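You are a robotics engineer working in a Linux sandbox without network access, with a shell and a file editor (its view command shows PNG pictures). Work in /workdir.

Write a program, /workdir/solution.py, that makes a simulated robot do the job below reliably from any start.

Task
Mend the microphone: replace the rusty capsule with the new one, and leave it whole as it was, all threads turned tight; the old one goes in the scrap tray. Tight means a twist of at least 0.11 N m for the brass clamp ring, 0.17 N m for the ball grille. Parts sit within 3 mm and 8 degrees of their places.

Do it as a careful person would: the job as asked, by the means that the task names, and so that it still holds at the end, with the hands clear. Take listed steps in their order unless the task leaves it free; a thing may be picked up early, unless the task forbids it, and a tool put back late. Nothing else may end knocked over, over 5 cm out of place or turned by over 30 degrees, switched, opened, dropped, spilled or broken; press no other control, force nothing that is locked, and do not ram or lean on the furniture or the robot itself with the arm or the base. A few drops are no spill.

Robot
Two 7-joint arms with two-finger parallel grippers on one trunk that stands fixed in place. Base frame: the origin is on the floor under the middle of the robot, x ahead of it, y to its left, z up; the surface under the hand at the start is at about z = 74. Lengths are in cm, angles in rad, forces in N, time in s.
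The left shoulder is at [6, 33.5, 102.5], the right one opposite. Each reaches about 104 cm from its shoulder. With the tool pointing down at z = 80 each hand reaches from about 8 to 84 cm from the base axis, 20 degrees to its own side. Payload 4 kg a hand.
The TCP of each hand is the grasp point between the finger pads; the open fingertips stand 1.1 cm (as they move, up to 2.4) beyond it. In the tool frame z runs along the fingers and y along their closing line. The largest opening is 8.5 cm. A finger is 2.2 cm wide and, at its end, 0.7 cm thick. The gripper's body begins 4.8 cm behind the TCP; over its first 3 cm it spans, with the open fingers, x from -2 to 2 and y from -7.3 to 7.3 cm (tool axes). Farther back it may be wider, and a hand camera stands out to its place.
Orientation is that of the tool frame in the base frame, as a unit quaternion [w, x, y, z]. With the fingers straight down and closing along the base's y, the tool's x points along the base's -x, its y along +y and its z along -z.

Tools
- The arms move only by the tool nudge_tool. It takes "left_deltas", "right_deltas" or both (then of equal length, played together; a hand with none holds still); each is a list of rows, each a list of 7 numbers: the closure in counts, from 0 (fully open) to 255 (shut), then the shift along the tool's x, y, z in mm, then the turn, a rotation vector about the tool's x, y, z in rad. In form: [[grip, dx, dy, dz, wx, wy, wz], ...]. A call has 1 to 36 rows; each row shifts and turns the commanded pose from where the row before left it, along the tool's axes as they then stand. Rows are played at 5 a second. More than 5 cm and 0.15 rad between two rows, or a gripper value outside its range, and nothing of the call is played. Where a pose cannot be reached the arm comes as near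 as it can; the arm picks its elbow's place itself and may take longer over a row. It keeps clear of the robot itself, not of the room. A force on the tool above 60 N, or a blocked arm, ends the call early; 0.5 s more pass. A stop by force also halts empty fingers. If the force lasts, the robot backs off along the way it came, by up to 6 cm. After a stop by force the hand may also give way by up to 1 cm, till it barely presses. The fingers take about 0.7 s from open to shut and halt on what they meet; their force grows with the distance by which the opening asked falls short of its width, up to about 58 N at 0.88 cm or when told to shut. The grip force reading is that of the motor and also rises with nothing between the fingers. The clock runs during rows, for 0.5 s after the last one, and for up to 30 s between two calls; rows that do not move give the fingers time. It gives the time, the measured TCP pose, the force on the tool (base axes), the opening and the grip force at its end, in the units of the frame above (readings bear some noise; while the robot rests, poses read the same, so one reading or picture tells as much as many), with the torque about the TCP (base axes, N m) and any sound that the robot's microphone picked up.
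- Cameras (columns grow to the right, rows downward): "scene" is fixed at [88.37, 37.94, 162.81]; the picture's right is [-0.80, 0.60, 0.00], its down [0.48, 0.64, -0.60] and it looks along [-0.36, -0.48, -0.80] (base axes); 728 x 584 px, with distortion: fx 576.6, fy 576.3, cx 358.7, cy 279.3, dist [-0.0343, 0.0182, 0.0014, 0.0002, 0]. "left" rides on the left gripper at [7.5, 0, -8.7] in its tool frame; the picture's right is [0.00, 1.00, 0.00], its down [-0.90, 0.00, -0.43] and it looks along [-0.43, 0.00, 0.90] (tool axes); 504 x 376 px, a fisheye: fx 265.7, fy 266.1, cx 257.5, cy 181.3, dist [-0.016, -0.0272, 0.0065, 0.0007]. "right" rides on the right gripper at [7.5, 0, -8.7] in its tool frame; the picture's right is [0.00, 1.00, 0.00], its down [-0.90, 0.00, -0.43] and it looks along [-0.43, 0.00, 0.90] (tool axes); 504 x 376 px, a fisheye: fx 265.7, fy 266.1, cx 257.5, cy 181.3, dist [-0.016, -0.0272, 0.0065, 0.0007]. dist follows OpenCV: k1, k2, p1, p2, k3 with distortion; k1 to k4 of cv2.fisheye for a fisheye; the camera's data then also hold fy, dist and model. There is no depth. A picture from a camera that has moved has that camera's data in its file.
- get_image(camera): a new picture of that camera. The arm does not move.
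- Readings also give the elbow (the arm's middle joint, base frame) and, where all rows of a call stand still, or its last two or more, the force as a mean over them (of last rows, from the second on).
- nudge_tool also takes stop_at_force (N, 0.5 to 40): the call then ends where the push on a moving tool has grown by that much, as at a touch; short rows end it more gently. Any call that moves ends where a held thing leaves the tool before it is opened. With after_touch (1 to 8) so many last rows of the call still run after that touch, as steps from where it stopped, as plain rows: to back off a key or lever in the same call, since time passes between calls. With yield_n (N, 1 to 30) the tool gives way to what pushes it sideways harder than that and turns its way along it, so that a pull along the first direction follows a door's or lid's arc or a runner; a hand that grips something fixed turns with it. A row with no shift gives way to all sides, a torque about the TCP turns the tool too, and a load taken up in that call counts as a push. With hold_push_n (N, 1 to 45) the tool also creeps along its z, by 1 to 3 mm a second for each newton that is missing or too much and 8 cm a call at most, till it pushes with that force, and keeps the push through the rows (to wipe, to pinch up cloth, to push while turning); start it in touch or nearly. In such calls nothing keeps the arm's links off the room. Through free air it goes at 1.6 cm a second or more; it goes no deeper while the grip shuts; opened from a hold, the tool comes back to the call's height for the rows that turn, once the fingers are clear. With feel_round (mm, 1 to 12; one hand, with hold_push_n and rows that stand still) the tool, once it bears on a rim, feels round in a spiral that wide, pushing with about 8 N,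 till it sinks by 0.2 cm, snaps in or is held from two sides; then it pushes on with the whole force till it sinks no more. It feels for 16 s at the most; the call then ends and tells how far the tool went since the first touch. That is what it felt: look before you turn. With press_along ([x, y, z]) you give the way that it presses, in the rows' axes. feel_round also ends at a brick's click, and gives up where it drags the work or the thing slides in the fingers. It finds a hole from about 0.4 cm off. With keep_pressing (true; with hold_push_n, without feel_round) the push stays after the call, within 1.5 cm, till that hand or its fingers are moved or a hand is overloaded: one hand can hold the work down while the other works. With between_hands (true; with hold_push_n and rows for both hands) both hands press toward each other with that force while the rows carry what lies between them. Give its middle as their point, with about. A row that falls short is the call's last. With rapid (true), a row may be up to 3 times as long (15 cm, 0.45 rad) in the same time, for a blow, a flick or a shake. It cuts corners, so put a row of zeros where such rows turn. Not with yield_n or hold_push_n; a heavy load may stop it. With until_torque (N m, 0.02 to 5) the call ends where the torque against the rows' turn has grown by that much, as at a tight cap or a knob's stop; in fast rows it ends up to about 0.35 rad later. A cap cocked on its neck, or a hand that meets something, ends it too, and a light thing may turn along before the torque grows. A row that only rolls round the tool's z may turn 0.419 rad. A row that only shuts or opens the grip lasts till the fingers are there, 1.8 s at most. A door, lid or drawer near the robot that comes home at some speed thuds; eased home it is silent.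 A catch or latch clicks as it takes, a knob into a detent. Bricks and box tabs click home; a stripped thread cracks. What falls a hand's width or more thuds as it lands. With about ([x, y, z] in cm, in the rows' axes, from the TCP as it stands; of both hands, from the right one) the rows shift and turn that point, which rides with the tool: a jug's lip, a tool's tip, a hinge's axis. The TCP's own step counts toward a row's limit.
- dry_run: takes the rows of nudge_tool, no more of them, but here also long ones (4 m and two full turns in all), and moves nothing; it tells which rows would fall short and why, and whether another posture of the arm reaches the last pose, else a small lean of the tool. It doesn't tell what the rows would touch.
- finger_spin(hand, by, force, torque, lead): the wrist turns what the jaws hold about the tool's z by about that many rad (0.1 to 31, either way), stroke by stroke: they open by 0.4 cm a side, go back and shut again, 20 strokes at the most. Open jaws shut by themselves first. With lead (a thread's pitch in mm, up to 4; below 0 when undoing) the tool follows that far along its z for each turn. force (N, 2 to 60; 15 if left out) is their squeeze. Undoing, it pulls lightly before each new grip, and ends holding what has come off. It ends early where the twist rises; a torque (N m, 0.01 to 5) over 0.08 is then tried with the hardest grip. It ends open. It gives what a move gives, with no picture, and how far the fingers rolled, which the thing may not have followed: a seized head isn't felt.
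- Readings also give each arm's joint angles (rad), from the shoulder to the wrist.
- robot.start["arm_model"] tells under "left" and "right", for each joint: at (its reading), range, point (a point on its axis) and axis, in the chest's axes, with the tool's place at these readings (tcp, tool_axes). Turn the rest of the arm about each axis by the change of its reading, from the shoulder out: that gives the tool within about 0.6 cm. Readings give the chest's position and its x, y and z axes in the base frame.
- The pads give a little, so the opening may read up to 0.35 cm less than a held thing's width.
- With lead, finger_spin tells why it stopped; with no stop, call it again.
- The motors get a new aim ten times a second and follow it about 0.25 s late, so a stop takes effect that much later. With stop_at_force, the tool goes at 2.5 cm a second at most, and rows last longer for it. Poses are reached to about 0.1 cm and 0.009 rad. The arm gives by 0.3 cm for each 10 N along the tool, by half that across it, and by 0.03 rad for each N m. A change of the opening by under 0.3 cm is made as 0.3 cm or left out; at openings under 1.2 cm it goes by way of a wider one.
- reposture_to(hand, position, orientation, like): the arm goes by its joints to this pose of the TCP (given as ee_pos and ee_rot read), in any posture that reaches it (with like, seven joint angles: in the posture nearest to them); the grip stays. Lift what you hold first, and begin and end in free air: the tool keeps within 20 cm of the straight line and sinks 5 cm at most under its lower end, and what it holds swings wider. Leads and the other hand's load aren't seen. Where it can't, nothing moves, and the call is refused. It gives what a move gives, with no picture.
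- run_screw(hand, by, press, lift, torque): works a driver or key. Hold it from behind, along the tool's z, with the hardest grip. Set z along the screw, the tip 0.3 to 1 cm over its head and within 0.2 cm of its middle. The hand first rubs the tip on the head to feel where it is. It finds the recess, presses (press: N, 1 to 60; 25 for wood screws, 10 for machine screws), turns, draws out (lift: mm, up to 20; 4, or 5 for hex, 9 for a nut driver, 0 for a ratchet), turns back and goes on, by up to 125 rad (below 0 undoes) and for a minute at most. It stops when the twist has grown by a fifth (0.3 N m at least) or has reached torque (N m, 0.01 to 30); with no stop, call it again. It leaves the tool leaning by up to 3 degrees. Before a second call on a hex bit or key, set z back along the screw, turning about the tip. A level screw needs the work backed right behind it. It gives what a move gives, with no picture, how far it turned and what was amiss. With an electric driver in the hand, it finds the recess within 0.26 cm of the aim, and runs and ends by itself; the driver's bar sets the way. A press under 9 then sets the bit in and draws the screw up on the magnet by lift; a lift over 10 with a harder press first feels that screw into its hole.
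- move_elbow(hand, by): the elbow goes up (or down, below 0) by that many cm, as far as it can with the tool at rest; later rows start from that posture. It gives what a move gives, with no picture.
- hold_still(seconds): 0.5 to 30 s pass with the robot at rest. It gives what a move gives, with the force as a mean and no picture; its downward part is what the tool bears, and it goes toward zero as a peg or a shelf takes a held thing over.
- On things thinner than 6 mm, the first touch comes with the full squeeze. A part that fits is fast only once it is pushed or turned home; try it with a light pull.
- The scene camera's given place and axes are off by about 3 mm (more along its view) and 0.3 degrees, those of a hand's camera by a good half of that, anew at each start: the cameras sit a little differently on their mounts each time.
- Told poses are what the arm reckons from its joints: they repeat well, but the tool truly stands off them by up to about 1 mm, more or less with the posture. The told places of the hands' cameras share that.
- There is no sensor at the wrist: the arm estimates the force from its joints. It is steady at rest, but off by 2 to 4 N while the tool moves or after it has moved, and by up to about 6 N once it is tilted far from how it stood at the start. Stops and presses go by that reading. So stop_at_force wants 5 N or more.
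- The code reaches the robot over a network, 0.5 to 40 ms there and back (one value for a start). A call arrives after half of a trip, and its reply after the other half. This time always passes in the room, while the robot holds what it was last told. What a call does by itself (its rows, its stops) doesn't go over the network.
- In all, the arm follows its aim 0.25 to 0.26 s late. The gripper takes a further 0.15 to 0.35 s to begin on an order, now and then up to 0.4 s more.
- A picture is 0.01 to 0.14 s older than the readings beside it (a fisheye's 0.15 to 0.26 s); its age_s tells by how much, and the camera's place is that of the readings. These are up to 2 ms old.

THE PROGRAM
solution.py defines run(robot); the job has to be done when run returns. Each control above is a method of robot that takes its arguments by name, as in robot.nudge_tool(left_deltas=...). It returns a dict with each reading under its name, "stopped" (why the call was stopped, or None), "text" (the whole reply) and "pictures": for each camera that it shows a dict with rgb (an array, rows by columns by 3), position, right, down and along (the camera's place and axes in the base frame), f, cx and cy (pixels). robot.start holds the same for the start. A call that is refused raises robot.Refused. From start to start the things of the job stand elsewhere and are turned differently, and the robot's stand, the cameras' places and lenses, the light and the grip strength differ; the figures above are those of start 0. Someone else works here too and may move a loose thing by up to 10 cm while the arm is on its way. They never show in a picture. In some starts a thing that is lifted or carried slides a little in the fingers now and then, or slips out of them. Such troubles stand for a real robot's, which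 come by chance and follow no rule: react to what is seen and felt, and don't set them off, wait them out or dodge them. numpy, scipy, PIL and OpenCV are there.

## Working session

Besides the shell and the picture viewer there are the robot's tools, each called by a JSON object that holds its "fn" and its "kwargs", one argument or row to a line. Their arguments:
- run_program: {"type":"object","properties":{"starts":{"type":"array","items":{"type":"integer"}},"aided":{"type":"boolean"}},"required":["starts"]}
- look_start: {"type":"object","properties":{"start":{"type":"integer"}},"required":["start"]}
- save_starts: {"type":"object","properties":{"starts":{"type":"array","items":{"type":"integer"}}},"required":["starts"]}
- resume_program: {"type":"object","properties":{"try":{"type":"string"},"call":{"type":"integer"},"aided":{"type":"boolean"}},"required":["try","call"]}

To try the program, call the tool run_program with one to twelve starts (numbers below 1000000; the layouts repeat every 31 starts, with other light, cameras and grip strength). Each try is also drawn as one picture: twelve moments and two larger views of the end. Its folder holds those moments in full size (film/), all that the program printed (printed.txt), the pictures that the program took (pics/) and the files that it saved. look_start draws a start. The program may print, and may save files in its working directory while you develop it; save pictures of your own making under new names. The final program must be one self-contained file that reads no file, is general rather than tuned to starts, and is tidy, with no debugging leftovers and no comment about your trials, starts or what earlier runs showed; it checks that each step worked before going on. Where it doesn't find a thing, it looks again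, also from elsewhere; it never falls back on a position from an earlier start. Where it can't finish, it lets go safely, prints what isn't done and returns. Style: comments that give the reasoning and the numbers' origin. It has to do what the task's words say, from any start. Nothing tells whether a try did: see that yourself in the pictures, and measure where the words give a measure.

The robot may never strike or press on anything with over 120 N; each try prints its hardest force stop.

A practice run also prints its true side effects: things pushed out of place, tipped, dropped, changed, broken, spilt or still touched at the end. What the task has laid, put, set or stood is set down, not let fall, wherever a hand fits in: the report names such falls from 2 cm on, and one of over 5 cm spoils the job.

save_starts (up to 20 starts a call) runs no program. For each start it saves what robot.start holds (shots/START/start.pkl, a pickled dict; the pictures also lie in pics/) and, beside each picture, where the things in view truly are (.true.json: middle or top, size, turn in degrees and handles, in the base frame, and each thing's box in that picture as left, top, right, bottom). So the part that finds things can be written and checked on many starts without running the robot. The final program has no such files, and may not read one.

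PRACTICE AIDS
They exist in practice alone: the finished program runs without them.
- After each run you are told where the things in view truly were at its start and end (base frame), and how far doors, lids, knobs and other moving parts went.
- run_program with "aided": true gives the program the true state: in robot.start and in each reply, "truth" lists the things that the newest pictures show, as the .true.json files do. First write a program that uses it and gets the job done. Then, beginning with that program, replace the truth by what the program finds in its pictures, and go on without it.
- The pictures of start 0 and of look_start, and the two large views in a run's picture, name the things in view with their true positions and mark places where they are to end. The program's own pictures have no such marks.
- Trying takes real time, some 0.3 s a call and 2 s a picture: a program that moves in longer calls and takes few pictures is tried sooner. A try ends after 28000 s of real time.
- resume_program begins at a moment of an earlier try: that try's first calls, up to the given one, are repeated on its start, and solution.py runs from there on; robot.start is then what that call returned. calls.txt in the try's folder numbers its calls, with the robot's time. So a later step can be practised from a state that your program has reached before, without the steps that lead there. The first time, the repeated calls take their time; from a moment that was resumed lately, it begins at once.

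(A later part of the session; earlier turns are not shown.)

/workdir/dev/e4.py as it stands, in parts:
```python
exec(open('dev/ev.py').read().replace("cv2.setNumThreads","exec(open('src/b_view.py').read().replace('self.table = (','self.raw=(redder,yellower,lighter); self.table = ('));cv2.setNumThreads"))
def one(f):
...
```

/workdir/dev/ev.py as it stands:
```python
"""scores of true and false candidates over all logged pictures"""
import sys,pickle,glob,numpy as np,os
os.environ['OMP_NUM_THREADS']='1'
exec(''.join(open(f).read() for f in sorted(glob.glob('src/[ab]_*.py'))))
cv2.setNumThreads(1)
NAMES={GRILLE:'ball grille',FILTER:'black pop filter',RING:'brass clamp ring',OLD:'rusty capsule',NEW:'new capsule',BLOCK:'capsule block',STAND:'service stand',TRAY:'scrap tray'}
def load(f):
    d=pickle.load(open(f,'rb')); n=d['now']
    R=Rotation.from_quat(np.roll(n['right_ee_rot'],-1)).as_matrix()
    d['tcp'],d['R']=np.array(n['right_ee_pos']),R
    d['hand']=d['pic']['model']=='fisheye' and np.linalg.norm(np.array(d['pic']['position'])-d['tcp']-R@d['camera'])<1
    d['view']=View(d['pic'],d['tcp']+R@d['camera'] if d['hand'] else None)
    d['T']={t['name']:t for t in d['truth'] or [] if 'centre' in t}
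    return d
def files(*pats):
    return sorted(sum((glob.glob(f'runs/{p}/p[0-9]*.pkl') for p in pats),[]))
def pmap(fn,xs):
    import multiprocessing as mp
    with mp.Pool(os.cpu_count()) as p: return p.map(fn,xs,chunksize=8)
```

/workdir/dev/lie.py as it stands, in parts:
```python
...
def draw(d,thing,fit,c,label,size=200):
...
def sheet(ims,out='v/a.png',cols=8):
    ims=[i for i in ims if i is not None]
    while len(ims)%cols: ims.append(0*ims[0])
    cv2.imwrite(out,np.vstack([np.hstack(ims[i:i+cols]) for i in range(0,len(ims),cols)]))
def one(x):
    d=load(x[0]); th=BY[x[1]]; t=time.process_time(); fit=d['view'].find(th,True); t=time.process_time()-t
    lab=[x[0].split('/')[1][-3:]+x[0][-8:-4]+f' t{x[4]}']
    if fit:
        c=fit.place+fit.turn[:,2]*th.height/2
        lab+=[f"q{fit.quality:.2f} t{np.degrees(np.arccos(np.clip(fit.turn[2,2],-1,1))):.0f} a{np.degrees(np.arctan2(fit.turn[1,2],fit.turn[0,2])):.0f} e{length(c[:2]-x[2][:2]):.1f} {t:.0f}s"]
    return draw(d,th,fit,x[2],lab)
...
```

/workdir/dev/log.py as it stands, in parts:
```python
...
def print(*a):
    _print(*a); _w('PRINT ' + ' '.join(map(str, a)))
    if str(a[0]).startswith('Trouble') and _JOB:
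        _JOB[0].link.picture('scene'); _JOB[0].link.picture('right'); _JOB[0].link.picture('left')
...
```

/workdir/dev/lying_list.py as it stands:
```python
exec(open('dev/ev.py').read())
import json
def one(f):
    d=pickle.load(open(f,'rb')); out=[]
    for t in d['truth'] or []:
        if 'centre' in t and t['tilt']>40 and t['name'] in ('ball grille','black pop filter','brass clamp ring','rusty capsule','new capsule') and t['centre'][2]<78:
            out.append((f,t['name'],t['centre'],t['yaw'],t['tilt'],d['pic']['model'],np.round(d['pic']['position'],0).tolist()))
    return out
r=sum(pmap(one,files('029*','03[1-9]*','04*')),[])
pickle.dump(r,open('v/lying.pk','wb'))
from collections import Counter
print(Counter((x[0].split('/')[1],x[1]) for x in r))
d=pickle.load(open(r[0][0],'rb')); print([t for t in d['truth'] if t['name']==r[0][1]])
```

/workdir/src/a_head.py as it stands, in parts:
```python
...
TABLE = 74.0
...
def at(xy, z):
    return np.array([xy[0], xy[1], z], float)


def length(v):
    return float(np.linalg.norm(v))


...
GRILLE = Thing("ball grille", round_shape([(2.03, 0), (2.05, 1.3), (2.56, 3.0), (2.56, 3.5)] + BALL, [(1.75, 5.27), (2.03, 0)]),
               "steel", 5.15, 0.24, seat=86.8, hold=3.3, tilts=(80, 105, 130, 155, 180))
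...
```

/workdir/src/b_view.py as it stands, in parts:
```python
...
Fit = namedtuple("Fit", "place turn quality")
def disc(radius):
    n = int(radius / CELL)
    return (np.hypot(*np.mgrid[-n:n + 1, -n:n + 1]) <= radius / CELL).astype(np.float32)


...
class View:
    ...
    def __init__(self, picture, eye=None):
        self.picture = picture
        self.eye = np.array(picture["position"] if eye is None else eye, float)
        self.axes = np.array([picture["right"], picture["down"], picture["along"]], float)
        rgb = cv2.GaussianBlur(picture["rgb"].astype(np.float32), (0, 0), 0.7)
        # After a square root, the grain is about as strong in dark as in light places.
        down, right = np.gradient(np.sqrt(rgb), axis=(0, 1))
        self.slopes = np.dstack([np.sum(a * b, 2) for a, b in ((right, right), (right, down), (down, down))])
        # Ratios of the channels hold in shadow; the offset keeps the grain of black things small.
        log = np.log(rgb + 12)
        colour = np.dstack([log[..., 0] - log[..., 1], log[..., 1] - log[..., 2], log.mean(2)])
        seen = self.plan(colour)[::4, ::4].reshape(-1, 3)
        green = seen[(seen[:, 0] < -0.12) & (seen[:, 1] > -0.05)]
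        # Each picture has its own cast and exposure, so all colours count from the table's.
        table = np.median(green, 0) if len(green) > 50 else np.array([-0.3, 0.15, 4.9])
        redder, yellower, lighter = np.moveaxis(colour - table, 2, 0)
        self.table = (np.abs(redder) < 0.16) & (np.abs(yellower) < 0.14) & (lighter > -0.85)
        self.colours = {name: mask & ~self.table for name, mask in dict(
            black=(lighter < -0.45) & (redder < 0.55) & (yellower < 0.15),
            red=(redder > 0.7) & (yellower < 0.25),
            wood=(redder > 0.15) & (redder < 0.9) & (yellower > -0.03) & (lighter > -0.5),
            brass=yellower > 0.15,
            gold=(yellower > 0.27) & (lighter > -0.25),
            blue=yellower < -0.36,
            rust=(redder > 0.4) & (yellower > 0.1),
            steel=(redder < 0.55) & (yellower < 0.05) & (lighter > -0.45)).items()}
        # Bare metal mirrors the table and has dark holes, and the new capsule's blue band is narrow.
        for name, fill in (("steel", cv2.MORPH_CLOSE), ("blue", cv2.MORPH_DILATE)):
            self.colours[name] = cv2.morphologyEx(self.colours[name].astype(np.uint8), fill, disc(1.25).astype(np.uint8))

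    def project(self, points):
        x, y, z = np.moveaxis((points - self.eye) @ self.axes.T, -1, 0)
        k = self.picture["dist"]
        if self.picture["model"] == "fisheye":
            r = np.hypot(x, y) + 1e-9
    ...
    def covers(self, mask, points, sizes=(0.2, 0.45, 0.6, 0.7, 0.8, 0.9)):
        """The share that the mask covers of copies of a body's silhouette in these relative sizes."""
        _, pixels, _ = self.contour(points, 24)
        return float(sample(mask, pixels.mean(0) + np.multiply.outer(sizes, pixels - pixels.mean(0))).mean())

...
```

```bash
cd /workdir; cat > dev/cand2.py <<'E'
import pickle,numpy as np
exec(open('dev/ev.py').read())
r=pickle.load(open('v/cand.pk','rb'))
for x in r:
    t=x['truth']
    good=[c for c in x['c'] if t and length(c['c'][:2]-np.array(t['centre'][:2]))<1.6]
    bad=[c for c in x['c'] if not(t and length(c['c'][:2]-np.array(t['centre'][:2]))<3)]
    def s(c): return f"q{c['q']:.2f} t{c['tilt']:3.0f} st{c['steel']:.2f} gr{c['grey']:.2f} bl{c['black']:.2f} wo{c['wood']:.2f} al{c['alone']:.2f} me{c['mesh']:.2f}/{c['mesh3']:.2f} fa{c['face']:5.2f} ho{c['hole']:.2f}" if c else ' '*72
    sc=lambda c:c['q']*min(1,2*c['grey'])*min(1,1.4*c['alone'])
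    g=max(good,key=sc) if good else None; b=max(bad,key=sc) if bad else None
    print(x['f'][-12:-4],'H' if x['hand'] else 'S',f"{t['tilt']:3.0f}" if t else ' - ',s(g),'|',s(b),(b['c'][:2].round(0) if b else ''))
E
python3 dev/cand2.py
```

```text
256/p206 H   0 q0.49 t155 st0.76 gr0.80 bl0.09 wo0.00 al1.00 me1.00/1.00 fa 0.98 ho0.09 | q0.40 t 80 st0.24 gr0.98 bl0.74 wo0.00 al0.60 me0.13/0.07 fa 0.21 ho0.79 [ 38. -40.]
256/p223 H  79 q0.38 t155 st0.76 gr0.76 bl0.05 wo0.00 al1.00 me0.97/0.93 fa 0.77 ho0.05 | q0.42 t 80 st0.25 gr1.00 bl0.75 wo0.00 al0.55 me0.12/0.06 fa-0.40 ho0.99 [ 37. -40.]
256/p239 H 106 q0.34 t130 st0.61 gr0.64 bl0.07 wo0.00 al0.99 me0.81/0.73 fa 0.76 ho0.07 | q0.48 t 80 st0.24 gr0.99 bl0.75 wo0.00 al0.55 me0.14/0.07 fa-0.40 ho1.00 [ 40. -46.]
256/p250 H 106 q0.36 t155 st0.65 gr0.69 bl0.10 wo0.00 al1.00 me0.89/0.80 fa 0.93 ho0.08 | q0.48 t 80 st0.24 gr1.00 bl0.76 wo0.00 al0.56 me0.13/0.09 fa-0.40 ho1.00 [ 39. -49.]
256/p265 H 120 q0.42 t 80 st0.64 gr0.69 bl0.11 wo0.00 al1.00 me0.99/0.95 fa-0.42 ho0.31 | q0.49 t 80 st0.24 gr1.00 bl0.76 wo0.00 al0.54 me0.17/0.06 fa-0.40 ho1.00 [ 39. -49.]
256/p044 H  95 q0.40 t155 st0.73 gr0.74 bl0.05 wo0.00 al1.00 me0.97/0.93 fa 0.83 ho0.06 | q0.45 t 80 st0.25 gr1.00 bl0.75 wo0.00 al0.54 me0.13/0.07 fa-0.40 ho1.00 [ 37. -48.]
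256/p061 H  95 q0.39 t155 st0.73 gr0.73 bl0.06 wo0.01 al1.00 me0.96/0.92 fa 0.82 ho0.06 | q0.48 t 80 st0.24 gr1.00 bl0.76 wo0.00 al0.51 me0.17/0.05 fa-0.39 ho1.00 [ 38. -48.]
256/p078 H  95 q0.39 t155 st0.73 gr0.74 bl0.05 wo0.00 al1.00 me0.96/0.92 fa 0.82 ho0.06 | q0.44 t 80 st0.24 gr1.00 bl0.76 wo0.00 al0.54 me0.12/0.06 fa-0.40 ho1.00 [ 38. -48.]
256/p107 H 120 q0.47 t130 st0.55 gr0.74 bl0.19 wo0.00 al1.00 me1.00/0.95 fa 0.59 ho0.71 | q0.36 t155 st0.00 gr0.98 bl0.98 wo0.00 al0.62 me0.21/0.04 fa 0.35 ho0.95 [62. -7.]
262/p047 H   0 q0.47 t155 st0.66 gr0.68 bl0.07 wo0.00 al1.00 me0.99/0.93 fa 0.96 ho0.03 | q0.33 t105 st0.19 gr0.92 bl0.73 wo0.00 al0.68 me0.12/0.09 fa-0.38 ho1.00 [ 52. -22.]
262/p075 H 151 q0.46 t155 st0.30 gr0.86 bl0.57 wo0.01 al1.00 me0.92/0.69 fa 0.97 ho0.51 | q0.33 t 80 st0.21 gr0.92 bl0.70 wo0.00 al0.65 me0.15/0.10 fa 0.43 ho0.24 [ 51. -24.]
262/p093 H 151 q0.50 t155 st0.36 gr0.90 bl0.58 wo0.04 al1.00 me0.94/0.71 fa 0.92 ho0.96 | q0.39 t 80 st0.24 gr1.00 bl0.75 wo0.00 al0.53 me0.08/0.04 fa-0.39 ho1.00 [ 40. -26.]
262/p110 H 151                                                                          | q0.41 t105 st1.00 gr1.00 bl0.00 wo0.00 al0.50 me0.10/0.02 fa 0.27 ho0.00 [40. -7.]
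262/p127 H 151                                                                          | q0.42 t105 st1.00 gr1.00 bl0.00 wo0.00 al0.48 me0.04/0.02 fa 0.22 ho0.00 [33. -5.]
263/p048 H 149 q0.53 t155 st0.42 gr0.84 bl0.43 wo0.00 al1.00 me0.87/0.60 fa 0.91 ho0.76 | q0.42 t 80 st1.00 gr1.00 bl0.00 wo0.00 al0.51 me0.07/0.02 fa-0.01 ho0.00 [ 47. -25.]
263/p081 H 106 q0.40 t155 st0.85 gr0.88 bl0.05 wo0.02 al0.62 me0.99/0.91 fa 0.81 ho0.04 | q0.35 t 80 st0.24 gr0.99 bl0.75 wo0.00 al0.60 me0.07/0.04 fa 0.23 ho0.78 [ 37. -46.]
263/p114 H   0 q0.41 t  0 st0.76 gr0.78 bl0.06 wo0.00 al1.00 me0.99/0.89 fa-0.97 ho0.05 | q0.44 t 80 st1.00 gr1.00 bl0.00 wo0.00 al0.50 me0.10/0.02 fa-0.00 ho0.00 [ 47. -25.]
263/p142 H 149 q0.53 t155 st0.45 gr0.84 bl0.41 wo0.00 al1.00 me0.88/0.66 fa 0.93 ho0.75 | q0.37 t 80 st0.24 gr0.99 bl0.74 wo0.00 al0.60 me0.08/0.04 fa 0.24 ho0.81 [ 37. -46.]
263/p175 H 106 q0.47 t105 st0.87 gr0.90 bl0.07 wo0.02 al0.74 me1.00/0.96 fa-0.18 ho0.01 | q0.43 t 80 st1.00 gr1.00 bl0.00 wo0.00 al0.50 me0.08/0.03 fa-0.00 ho0.00 [ 47. -25.]
263/p210 H   0 q0.45 t  0 st0.75 gr0.79 bl0.07 wo0.00 al1.00 me1.00/0.90 fa-0.97 ho0.01 | q0.47 t 80 st1.00 gr1.00 bl0.00 wo0.00 al0.52 me0.08/0.03 fa-0.02 ho0.00 [ 47. -25.]
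264/p048 H 149 q0.73 t155 st0.32 gr0.90 bl0.60 wo0.00 al1.00 me0.92/0.86 fa 0.98 ho0.98 | q0.44 t130 st0.00 gr0.96 bl0.96 wo0.00 al0.71 me0.36/0.05 fa-0.15 ho0.73 [58. -8.]
264/p067 H 149                                                                          | q0.43 t 80 st1.00 gr1.00 bl0.00 wo0.00 al0.50 me0.23/0.10 fa-0.24 ho0.00 [37. 12.]
264/p083 H 149                                                                          | q0.37 t 80 st0.00 gr0.98 bl0.98 wo0.00 al0.55 me0.13/0.00 fa 0.35 ho1.00 [56. -5.]
264/p100 H 149                                                                          | q0.36 t 80 st0.00 gr1.00 bl1.00 wo0.00 al0.53 me0.15/0.02 fa 0.35 ho1.00 [56. -5.]
265/p044 H 121 q0.49 t155 st0.63 gr0.78 bl0.21 wo0.01 al1.00 me0.99/0.92 fa 0.88 ho0.40 | q0.45 t 80 st1.00 gr1.00 bl0.00 wo0.00 al0.51 me0.19/0.09 fa 0.02 ho0.00 [ 47. -16.]
265/p078 H   0 q0.46 t  0 st0.74 gr0.76 bl0.05 wo0.01 al1.00 me1.00/0.99 fa-0.98 ho0.01 | q0.48 t 80 st1.00 gr1.00 bl0.00 wo0.00 al0.52 me0.18/0.09 fa 0.01 ho0.00 [ 47. -16.]
265/p106 H 151 q0.62 t155 st0.20 gr0.71 bl0.53 wo0.00 al0.99 me0.98/0.90 fa 0.92 ho0.96 | q0.44 t 80 st1.00 gr1.00 bl0.00 wo0.00 al0.51 me0.19/0.10 fa 0.09 ho0.00 [ 47. -16.]
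265/p123 H 151 q0.71 t155 st0.34 gr0.93 bl0.59 wo0.00 al1.00 me0.90/0.79 fa 0.99 ho1.00 | q0.32 t105 st0.21 gr0.93 bl0.72 wo0.00 al0.70 me0.12/0.09 fa-0.34 ho1.00 [ 34. -33.]
265/p141 H 151 q0.72 t155 st0.34 gr0.91 bl0.58 wo0.00 al1.00 me0.95/0.85 fa 0.97 ho0.99 | q0.41 t 80 st1.00 gr1.00 bl0.00 wo0.00 al0.48 me0.11/0.03 fa 0.27 ho0.00 [ 35. -17.]
265/p174 H 163 q0.55 t  0 st0.32 gr0.85 bl0.56 wo0.06 al1.00 me0.98/0.78 fa-0.95 ho0.32 | q0.41 t 80 st1.00 gr1.00 bl0.00 wo0.00 al0.50 me0.14/0.06 fa-0.16 ho0.00 [ 36. -16.]
266/p041 H 149 q0.50 t155 st0.30 gr0.83 bl0.58 wo0.00 al1.00 me0.91/0.78 fa 0.96 ho0.91 | q0.46 t 80 st1.00 gr1.00 bl0.00 wo0.00 al0.50 me0.09/0.05 fa-0.11 ho0.00 [44. -1.]
266/p059 H 149 q0.56 t155 st0.48 gr0.93 bl0.51 wo0.03 al1.00 me0.95/0.71 fa 0.94 ho0.32 | q0.36 t 80 st0.23 gr0.94 bl0.71 wo0.00 al0.63 me0.16/0.11 fa 0.42 ho0.24 [ 42. -28.]
266/p092 H 163 q0.52 t  0 st0.38 gr0.83 bl0.46 wo0.00 al0.75 me0.99/0.86 fa-0.93 ho0.18 | q0.49 t130 st0.13 gr0.96 bl0.83 wo0.00 al0.48 me0.75/0.63 fa 0.90 ho0.96 [63.  1.]
266/p125 H  79 q0.48 t 80 st0.78 gr0.79 bl0.05 wo0.02 al1.00 me0.99/0.94 fa-0.23 ho0.11 | q0.46 t 80 st1.00 gr1.00 bl0.00 wo0.00 al0.50 me0.08/0.05 fa-0.12 ho0.00 [44. -1.]
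267/p043 H 163 q0.50 t155 st0.06 gr0.59 bl0.54 wo0.00 al1.00 me0.92/0.72 fa 0.89 ho1.00 | q0.37 t 80 st0.00 gr0.94 bl0.94 wo0.00 al0.78 me0.13/0.06 fa 0.35 ho1.00 [ 72. -13.]
267/p061 H 163 q0.45 t155 st0.03 gr0.57 bl0.54 wo0.00 al1.00 me0.99/0.79 fa 0.96 ho0.93 | q0.50 t105 st0.01 gr0.54 bl0.53 wo0.00 al1.00 me0.63/0.46 fa 0.82 ho1.00 [ 57. -52.]
267/p079 H 163 q0.50 t155 st0.14 gr0.57 bl0.43 wo0.00 al1.00 me0.94/0.82 fa 0.81 ho0.96 | q0.42 t 80 st0.16 gr0.68 bl0.53 wo0.00 al1.00 me0.76/0.68 fa 0.39 ho0.68 [ 61. -52.]
267/p096 H 163 q0.54 t155 st0.11 gr0.61 bl0.51 wo0.00 al1.00 me0.89/0.78 fa 0.92 ho0.98 | q0.46 t 80 st0.15 gr0.67 bl0.52 wo0.00 al1.00 me0.77/0.67 fa 0.40 ho0.71 [ 61. -52.]
268/p043 H  79 q0.35 t 80 st0.87 gr0.87 bl0.01 wo0.01 al1.00 me1.00/0.95 fa-0.12 ho0.00 | q0.32 t105 st0.22 gr0.95 bl0.73 wo0.00 al0.69 me0.10/0.07 fa-0.39 ho1.00 [ 49. -45.]
268/p077 H   0 q0.42 t  0 st0.67 gr0.71 bl0.09 wo0.00 al1.00 me1.00/0.98 fa-0.96 ho0.05 | q0.32 t105 st0.22 gr0.93 bl0.71 wo0.00 al0.68 me0.12/0.08 fa-0.38 ho1.00 [ 49. -54.]
268/p105 H 149 q0.53 t155 st0.33 gr0.90 bl0.59 wo0.00 al1.00 me0.85/0.71 fa 0.97 ho0.91 | q0.43 t105 st1.00 gr1.00 bl0.00 wo0.00 al0.50 me0.06/0.03 fa 0.21 ho0.00 [ 55. -34.]
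268/p122 H 149 q0.49 t155 st0.42 gr0.87 bl0.48 wo0.00 al0.99 me0.93/0.60 fa 0.93 ho0.30 | q0.36 t 80 st0.24 gr0.92 bl0.68 wo0.00 al0.65 me0.15/0.11 fa 0.43 ho0.24 [ 40. -51.]
268/p155 H 163 q0.61 t155 st0.51 gr0.84 bl0.35 wo0.04 al1.00 me0.99/0.90 fa 0.65 ho0.96 | q0.48 t130 st0.15 gr0.60 bl0.45 wo0.00 al0.88 me0.64/0.59 fa 0.89 ho0.91 [ 60. -22.]
268/p188 H 120 q0.44 t 80 st0.67 gr0.82 bl0.15 wo0.02 al1.00 me0.99/0.93 fa-0.32 ho0.90 | q0.33 t 80 st0.25 gr0.93 bl0.69 wo0.00 al0.65 me0.14/0.10 fa 0.43 ho0.23 [ 48. -45.]
269/p043 H   0 q0.47 t  0 st0.67 gr0.70 bl0.05 wo0.01 al1.00 me0.98/0.83 fa-0.97 ho0.03 | q0.35 t 80 st0.23 gr0.98 bl0.75 wo0.00 al0.60 me0.06/0.03 fa 0.24 ho0.70 [ 51. -36.]
269/p065 H 151 q0.43 t155 st0.23 gr0.80 bl0.58 wo0.00 al1.00 me0.80/0.54 fa 0.96 ho0.90 | q0.37 t 80 st0.20 gr0.98 bl0.79 wo0.00 al0.60 me0.06/0.04 fa 0.24 ho0.74 [ 55. -31.]
269/p083 H 151 q0.58 t155 st0.18 gr0.72 bl0.54 wo0.00 al1.00 me0.74/0.53 fa 0.89 ho0.99 | q0.43 t105 st1.00 gr1.00 bl0.00 wo0.00 al0.48 me0.05/0.03 fa 0.23 ho0.00 [ 46. -10.]
269/p101 H 151 q0.58 t155 st0.25 gr0.89 bl0.64 wo0.00 al1.00 me0.90/0.62 fa 1.00 ho1.00 | q0.36 t105 st0.23 gr0.98 bl0.75 wo0.00 al0.58 me0.04/0.02 fa 0.54 ho0.96 [ 48. -24.]
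269/p118 H 151                                                                          | q0.30 t105 st0.22 gr0.91 bl0.69 wo0.00 al0.68 me0.11/0.08 fa-0.36 ho1.00 [ 33. -27.]
270/p041 H 149 q0.49 t155 st0.22 gr0.79 bl0.59 wo0.00 al0.92 me0.93/0.80 fa 0.97 ho0.92 | q0.50 t155 st0.54 gr0.96 bl0.56 wo0.00 al0.64 me0.74/0.59 fa 0.52 ho0.47 [46. 41.]
270/p062 H 149                                                                          | q0.45 t105 st0.24 gr0.97 bl0.73 wo0.00 al0.66 me0.18/0.09 fa-0.01 ho0.56 [42. 37.]
270/p078 H 149                                                                          | q0.45 t105 st1.00 gr1.00 bl0.01 wo0.00 al0.50 me0.18/0.04 fa 0.18 ho0.00 [42. 27.]
270/p095 H 149                                                                          | q0.34 t 80 st0.27 gr0.92 bl0.66 wo0.00 al0.61 me0.26/0.14 fa 0.30 ho0.14 [34. 49.]
271/p048 H 149 q0.73 t155 st0.32 gr0.86 bl0.58 wo0.00 al1.00 me0.95/0.83 fa 0.98 ho0.98 | q0.43 t105 st1.00 gr1.00 bl0.00 wo0.07 al0.50 me0.11/0.05 fa 0.13 ho0.00 [ 46. -36.]
271/p081 H  79 q0.38 t155 st0.78 gr0.81 bl0.11 wo0.01 al0.72 me1.00/1.00 fa 0.99 ho0.06 | q0.42 t105 st1.00 gr1.00 bl0.00 wo0.11 al0.50 me0.08/0.03 fa 0.14 ho0.00 [ 46. -36.]
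271/p115 H   0 q0.44 t155 st0.69 gr0.72 bl0.08 wo0.01 al1.00 me0.99/0.97 fa 0.96 ho0.07 | q0.43 t105 st1.00 gr1.00 bl0.00 wo0.09 al0.50 me0.10/0.03 fa 0.17 ho0.00 [ 46. -36.]
271/p143 H  79 q0.32 t 80 st0.82 gr0.82 bl0.04 wo0.01 al1.00 me1.00/0.96 fa-0.08 ho0.00 | q0.31 t105 st0.21 gr0.95 bl0.74 wo0.00 al0.68 me0.10/0.07 fa-0.36 ho1.00 [ 43. -46.]
271/p176 H   0 q0.51 t  0 st0.74 gr0.76 bl0.04 wo0.02 al1.00 me1.00/1.00 fa-0.97 ho0.04 | q0.32 t105 st0.21 gr0.93 bl0.73 wo0.00 al0.67 me0.10/0.09 fa-0.37 ho1.00 [ 44. -46.]
272/p045 H 149 q0.48 t155 st0.34 gr0.90 bl0.58 wo0.00 al0.73 me0.87/0.70 fa 0.98 ho0.87 | q0.48 t 80 st1.00 gr1.00 bl0.00 wo0.00 al0.46 me0.05/0.03 fa-0.50 ho0.00 [ 55. -39.]
272/p078 H 149 q0.52 t155 st0.58 gr0.93 bl0.36 wo0.01 al0.76 me0.81/0.61 fa 0.92 ho0.64 | q0.41 t105 st1.00 gr1.00 bl0.00 wo0.00 al0.46 me0.10/0.06 fa-0.13 ho0.00 [ 55. -39.]
272/p111 H 121 q0.32 t155 st0.92 gr0.94 bl0.04 wo0.01 al0.57 me1.00/0.92 fa 0.97 ho0.01 | q0.40 t105 st1.00 gr1.00 bl0.00 wo0.00 al0.46 me0.09/0.06 fa-0.14 ho0.00 [ 55. -39.]
272/p145 H   0 q0.46 t  0 st0.85 gr0.86 bl0.02 wo0.01 al1.00 me0.99/0.87 fa-0.97 ho0.00 | q0.40 t105 st1.00 gr1.00 bl0.00 wo0.00 al0.47 me0.13/0.08 fa-0.11 ho0.00 [ 55. -39.]
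272/p173 H  79 q0.35 t155 st0.81 gr0.81 bl0.02 wo0.00 al0.98 me0.94/0.89 fa 0.76 ho0.04 | q0.50 t 80 st1.00 gr1.00 bl0.00 wo0.00 al0.47 me0.06/0.04 fa-0.48 ho0.00 [ 55. -39.]
272/p206 H   0 q0.46 t  0 st0.82 gr0.84 bl0.04 wo0.01 al1.00 me1.00/0.88 fa-0.97 ho0.02 | q0.40 t105 st1.00 gr1.00 bl0.00 wo0.00 al0.47 me0.12/0.08 fa-0.11 ho0.00 [ 55. -39.]
```

```bash
cd /workdir; cat > dev/cand3.py <<'E'
exec(open('dev/lie.py').read().split("def one(x)")[0])
r=pickle.load(open('v/cand.pk','rb')); ims=[]
for x in r:
    t=x['truth']
    bad=[c for c in x['c'] if not(t and length(c['c'][:2]-np.array(t['centre'][:2]))<3) and c['mesh3']>.3]
    if bad:
        b=max(bad,key=lambda c:c['q']*min(1,1.4*c['alone'])); d=load(x['f'])
        ims.append(draw(d,GRILLE,Fit(*b['fit']),b['c'],[x['f'][-12:-4],f"q{b['q']:.2f} al{b['alone']:.2f} m{b['mesh3']:.2f} g{b['grey']:.2f} w{b['wood']:.2f}"]))
sheet(ims)
E
python3 dev/cand3.py
```

```text
(no output)
```

View /workdir/v/a.png

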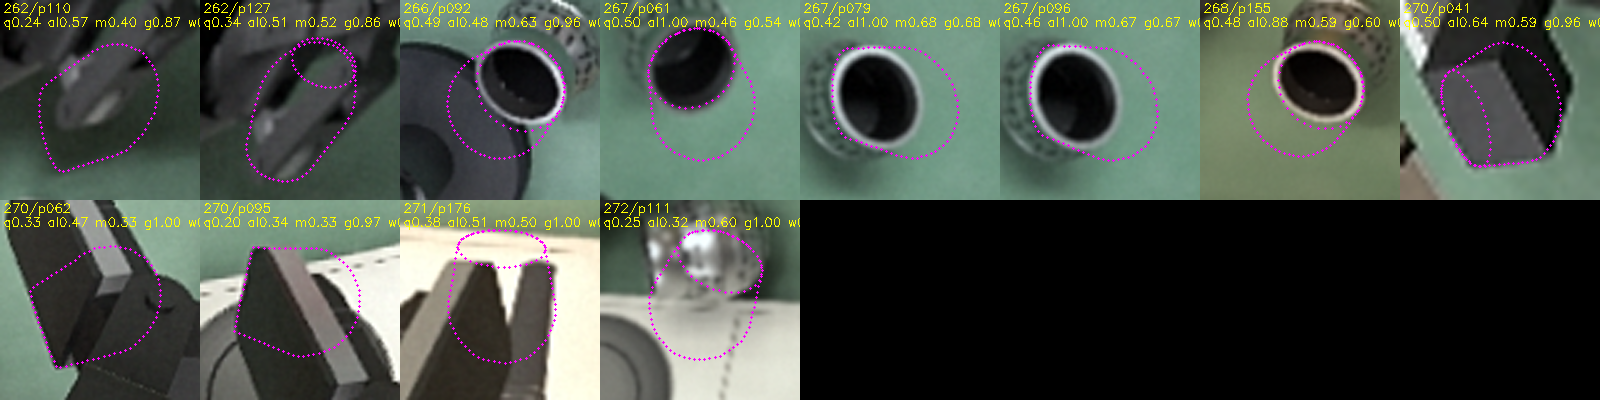

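```bash
cd /workdir; cp -r src src_v5; python3 - <<'E'
import re
s=open('src/b_view.py').read()
s=s.replace('''            self.colours[name] = cv2.morphologyEx(self.colours[name].astype(np.uint8), fill, disc(1.25).astype(np.uint8))
''','''            self.colours[name] = cv2.morphologyEx(self.colours[name].astype(np.uint8), fill, disc(1.25).astype(np.uint8))
        # The grille's mesh has steep slopes in all directions, an edge only in one.
        xx, xy, yy = np.moveaxis(cv2.GaussianBlur(self.slopes, (0, 0), 2.5), 2, 0)
        self.texture = np.sqrt(np.maximum(0, (xx + yy) / 2 - np.hypot((xx - yy) / 2, xy)))
        self.colours["mesh"] = (self.texture > 0.25) & (redder < 0.55) & (yellower < 0.1)
''')
open('src/b_view.py','w').write(s)
E
cat > dev/mesh.py <<'E'
exec(open('dev/ev.py').read())
def one(f):
    d=pickle.load(open(f,'rb'))
    t=[t for t in d['truth'] or [] if t['name']=='ball grille' and 'centre' in t]
    if not t or t[0]['centre'][2]>78 or t[0]['tilt']>5: return None
    if not ('search' in d['where'] and 'grille' in d['where']) and d['pic']['model']=='fisheye': return None
    d=load(f); v=d['view']; c=np.array(t[0]['centre']); body=GRILLE.shape[0]+at(c,TABLE)
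    p=v.project(body)
    if p.min()<0 or p[:,0].max()>d['pic']['rgb'].shape[1] or p[:,1].max()>d['pic']['rgb'].shape[0]: return None
    return f,d['pic']['model'][:1],d['hand'],length(v.eye-c),np.median(v.texture[v.table]),[v.covers(v.texture>k,body) for k in (.2,.25,.3,.4)],v.covers(v.colours['mesh'],body),v.covers(v.colours['steel'],body)
r=[x for x in pmap(one,files('029*','03[1-9]*','04[0-2]*')) if x]
for x in sorted(r,key=lambda x:(x[1],x[2],x[6])): print(x[0][5:],x[1],x[2],f'{x[3]:.0f} tab {x[4]:.2f}',np.round(x[5],2),f'{x[6]:.2f} {x[7]:.2f}')
E
time python3 dev/mesh.py > v/mesh.txt; wc -l v/mesh.txt; grep ' f True' v/mesh.txt | head -12; grep -v ' f True' v/mesh.txt | head -40; cut -d' ' -f6 v/mesh.txt | sort | tail -3
```

```text
126 v/mesh.txt
042_start254/p191.pkl f True 28 tab 0.03 [0.95 0.85 0.75 0.6 ] 0.85 0.72
031_start216/p170.pkl f True 29 tab 0.03 [0.97 0.92 0.85 0.68] 0.92 0.73
034_start237/p185.pkl f True 29 tab 0.04 [0.99 0.93 0.81 0.53] 0.93 0.78
031_start217/p187.pkl f True 29 tab 0.04 [0.99 0.95 0.91 0.74] 0.95 0.60
031_start217/p210.pkl f True 29 tab 0.04 [1.   0.97 0.9  0.79] 0.97 0.61
042_start253/p186.pkl f True 28 tab 0.05 [0.99 0.97 0.96 0.87] 0.97 0.81
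038_start238/p172.pkl f True 29 tab 0.05 [1.   0.98 0.93 0.73] 0.98 0.65
031_start221/p211.pkl f True 28 tab 0.05 [1.   0.98 0.97 0.92] 0.98 0.75
039_start233/p227.pkl f True 29 tab 0.03 [1.   0.98 0.94 0.81] 0.98 0.65
034_start220/p192.pkl f True 28 tab 0.07 [1.   0.98 0.96 0.84] 0.98 0.78
034_start232/p181.pkl f True 29 tab 0.03 [1.   0.98 0.97 0.85] 0.98 0.68
031_start209/p182.pkl f True 29 tab 0.04 [1.   0.98 0.98 0.93] 0.98 0.75
042_start251/p129.pkl r False 88 tab 0.04 [0.05 0.   0.   0.  ] 0.00 0.98
031_start221/p165.pkl r False 91 tab 0.03 [0.66 0.57 0.45 0.24] 0.57 0.89
034_start231/p159.pkl r False 85 tab 0.06 [0.75 0.72 0.7  0.59] 0.72 0.89
029_start163/p163.pkl r False 89 tab 0.05 [0.83 0.78 0.74 0.66] 0.78 0.34
038_start234/p170.pkl r False 97 tab 0.04 [0.85 0.8  0.72 0.55] 0.80 0.37
041_start233/p156.pkl r False 99 tab 0.04 [0.86 0.8  0.76 0.68] 0.80 0.50
040_start233/p174.pkl r False 99 tab 0.04 [0.86 0.81 0.77 0.67] 0.81 0.49
031_start214/p100.pkl r False 83 tab 0.03 [0.85 0.81 0.79 0.72] 0.81 0.49
031_start214/p081.pkl r False 83 tab 0.03 [0.85 0.81 0.79 0.73] 0.81 0.49
038_start233/p199.pkl r False 99 tab 0.04 [0.86 0.81 0.77 0.69] 0.81 0.50
038_start233/p127.pkl r False 99 tab 0.04 [0.86 0.81 0.78 0.69] 0.81 0.49
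041_start233/p135.pkl r False 99 tab 0.04 [0.86 0.81 0.77 0.69] 0.81 0.47
040_start233/p151.pkl r False 99 tab 0.04 [0.87 0.82 0.78 0.68] 0.82 0.51
038_start233/p062.pkl r False 99 tab 0.04 [0.87 0.82 0.77 0.69] 0.82 0.50
039_start233/p158.pkl r False 99 tab 0.04 [0.86 0.82 0.78 0.7 ] 0.82 0.51
040_start233/p131.pkl r False 99 tab 0.04 [0.88 0.82 0.78 0.69] 0.82 0.49
038_start233/p224.pkl r False 99 tab 0.04 [0.86 0.82 0.77 0.7 ] 0.82 0.49
041_start233/p145.pkl r False 99 tab 0.04 [0.87 0.82 0.77 0.69] 0.82 0.51
040_start233/p145.pkl r False 99 tab 0.04 [0.86 0.82 0.77 0.69] 0.82 0.48
038_start233/p174.pkl r False 99 tab 0.04 [0.87 0.82 0.79 0.7 ] 0.82 0.49
040_start233/p141.pkl r False 99 tab 0.04 [0.87 0.82 0.78 0.7 ] 0.82 0.50
039_start233/p130.pkl r False 99 tab 0.04 [0.87 0.82 0.78 0.69] 0.82 0.51
040_start233/p185.pkl r False 99 tab 0.04 [0.87 0.82 0.79 0.7 ] 0.82 0.50
038_start233/p149.pkl r False 99 tab 0.04 [0.88 0.83 0.78 0.7 ] 0.83 0.50
041_start233/p149.pkl r False 99 tab 0.04 [0.87 0.83 0.78 0.7 ] 0.83 0.51
041_start233/p131.pkl r False 99 tab 0.04 [0.87 0.83 0.78 0.7 ] 0.83 0.50
041_start233/p141.pkl r False 99 tab 0.04 [0.87 0.83 0.78 0.7 ] 0.83 0.47
040_start233/p135.pkl r False 99 tab 0.04 [0.86 0.83 0.78 0.69] 0.83 0.50
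040_start233/p196.pkl r False 99 tab 0.04 [0.87 0.83 0.78 0.7 ] 0.83 0.49
038_start243/p128.pkl r False 117 tab 0.05 [1.   0.99 0.99 0.92] 0.84 0.70
038_start245/p128.pkl r False 92 tab 0.04 [0.92 0.85 0.79 0.65] 0.85 0.52
034_start237/p163.pkl r False 109 tab 0.03 [0.89 0.86 0.84 0.78] 0.86 0.55
034_start231/p166.pkl r False 85 tab 0.06 [0.95 0.88 0.81 0.66] 0.88 0.73
031_start219/p060.pkl r False 115 tab 0.04 [0.92 0.88 0.84 0.79] 0.88 0.62
031_start220/p178.pkl r False 94 tab 0.03 [0.92 0.89 0.85 0.75] 0.89 0.32
034_start214/p167.pkl r False 83 tab 0.03 [0.93 0.89 0.87 0.77] 0.89 0.63
042_start256/p180.pkl r False 96 tab 0.03 [0.94 0.89 0.85 0.72] 0.89 0.51
031_start215/p176.pkl r False 149 tab 0.06 [0.95 0.89 0.84 0.78] 0.89 0.44
042_start259/p192.pkl r False 102 tab 0.06 [0.93 0.9  0.88 0.82] 0.90 0.59
031_start215/p187.pkl r False 149 tab 0.06 [0.97 0.9  0.86 0.79] 0.90 0.46
0.07
0.07
0.08
real	0m6.677s
user	0m7.587s
sys	0m2.834s
```

```bash
cd /workdir; grep -n 'NEW = \|def spot' -A1 src_v4/a_head.py; grep -n 'def spot' -A8 src_v4/d_job.py; python3 dev/lying_list.py | head -1 | tr ')' '\n' | paste -sd')' | fold -w 200
```

```text
70:NEW = Thing("new capsule", CAPSULE, "gold", 1.96, 0.33, seat=87.5, hold=3.85)
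71-# The bare top of the handle: two threaded steps and the capsule's socket.
60:    def spot(self, view, thing):
61-        """A thing's fit in a view, or None. From afar, the new capsule is told by its block and its gold top."""
62-        if thing is NEW and (block := view.find(BLOCK)):
63-            self.places[BLOCK] = block.place[:2]
64-            if view.coloured(NEW, at(block.place, IN_BLOCK)) > 0.1:
65-                return block._replace(place=at(block.place, IN_BLOCK))
66-        return view.find(thing)
67-
68-    def lookouts(self, thing):
Counter({('043_start264', 'ball grille'): 108, ('043_start266', 'ball grille'): 101, ('043_start265', 'ball grille'): 94, ('043_start270', 'ball grille'): 93, ('043_start262', 'ball grille'): 88, ('04
3_start269', 'ball grille'): 87, ('043_start267', 'ball grille'): 74, ('034_start231', 'rusty capsule'): 53, ('043_start268', 'ball grille'): 35, ('043_start263', 'ball grille'): 28, ('043_start272', 
'ball grille'): 28, ('043_start256', 'ball grille'): 27, ('034_start214', 'rusty capsule'): 25, ('038_start233', 'brass clamp ring'): 25, ('042_start256', 'ball grille'): 23, ('034_start235', 'rusty c
apsule'): 21, ('043_start271', 'ball grille'): 21, ('031_start219', 'rusty capsule'): 20, ('034_start220', 'rusty capsule'): 20, ('034_start241', 'rusty capsule'): 20, ('042_start250', 'rusty capsule'
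): 19, ('043_start264', 'black pop filter'): 17, ('034_start221', 'rusty capsule'): 14, ('034_start239', 'rusty capsule'): 13, ('034_start232', 'rusty capsule'): 11, ('042_start260', 'rusty capsule'):
 11, ('029_start162', 'rusty capsule'): 10, ('031_start218', 'rusty capsule'): 10, ('034_start230', 'rusty capsule'): 10, ('034_start207', 'rusty capsule'): 9, ('034_start237', 'rusty capsule'): 8, ('
038_start231', 'rusty capsule'): 8, ('038_start235', 'rusty capsule'): 8, ('038_start238', 'rusty capsule'): 8, ('031_start207', 'rusty capsule'): 7, ('034_start236', 'rusty capsule'): 7, ('043_start2
62', 'black pop filter'): 7, ('043_start265', 'black pop filter'): 7, ('043_start266', 'black pop filter'): 7, ('043_start269', 'black pop filter'): 7, ('043_start270', 'black pop filter'): 7, ('043_s
tart271', 'black pop filter'): 7, ('029_start156', 'new capsule'): 4, ('029_start158', 'new capsule'): 4, ('029_start161', 'new capsule'): 4, ('029_start165', 'new capsule'): 4, ('029_start166', 'new 
capsule'): 4, ('029_start155', 'new capsule'): 3, ('029_start157', 'new capsule'): 3, ('029_start159', 'new capsule'): 3, ('029_start160', 'new capsule'): 3, ('029_start162', 'new capsule'): 3, ('029_
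start164', 'new capsule'): 3, ('039_start233', 'brass clamp ring'): 2, ('040_start233', 'brass clamp ring'): 2, ('041_start233', 'brass clamp ring'): 2, ('042_start255', 'new capsule'): 1})
```

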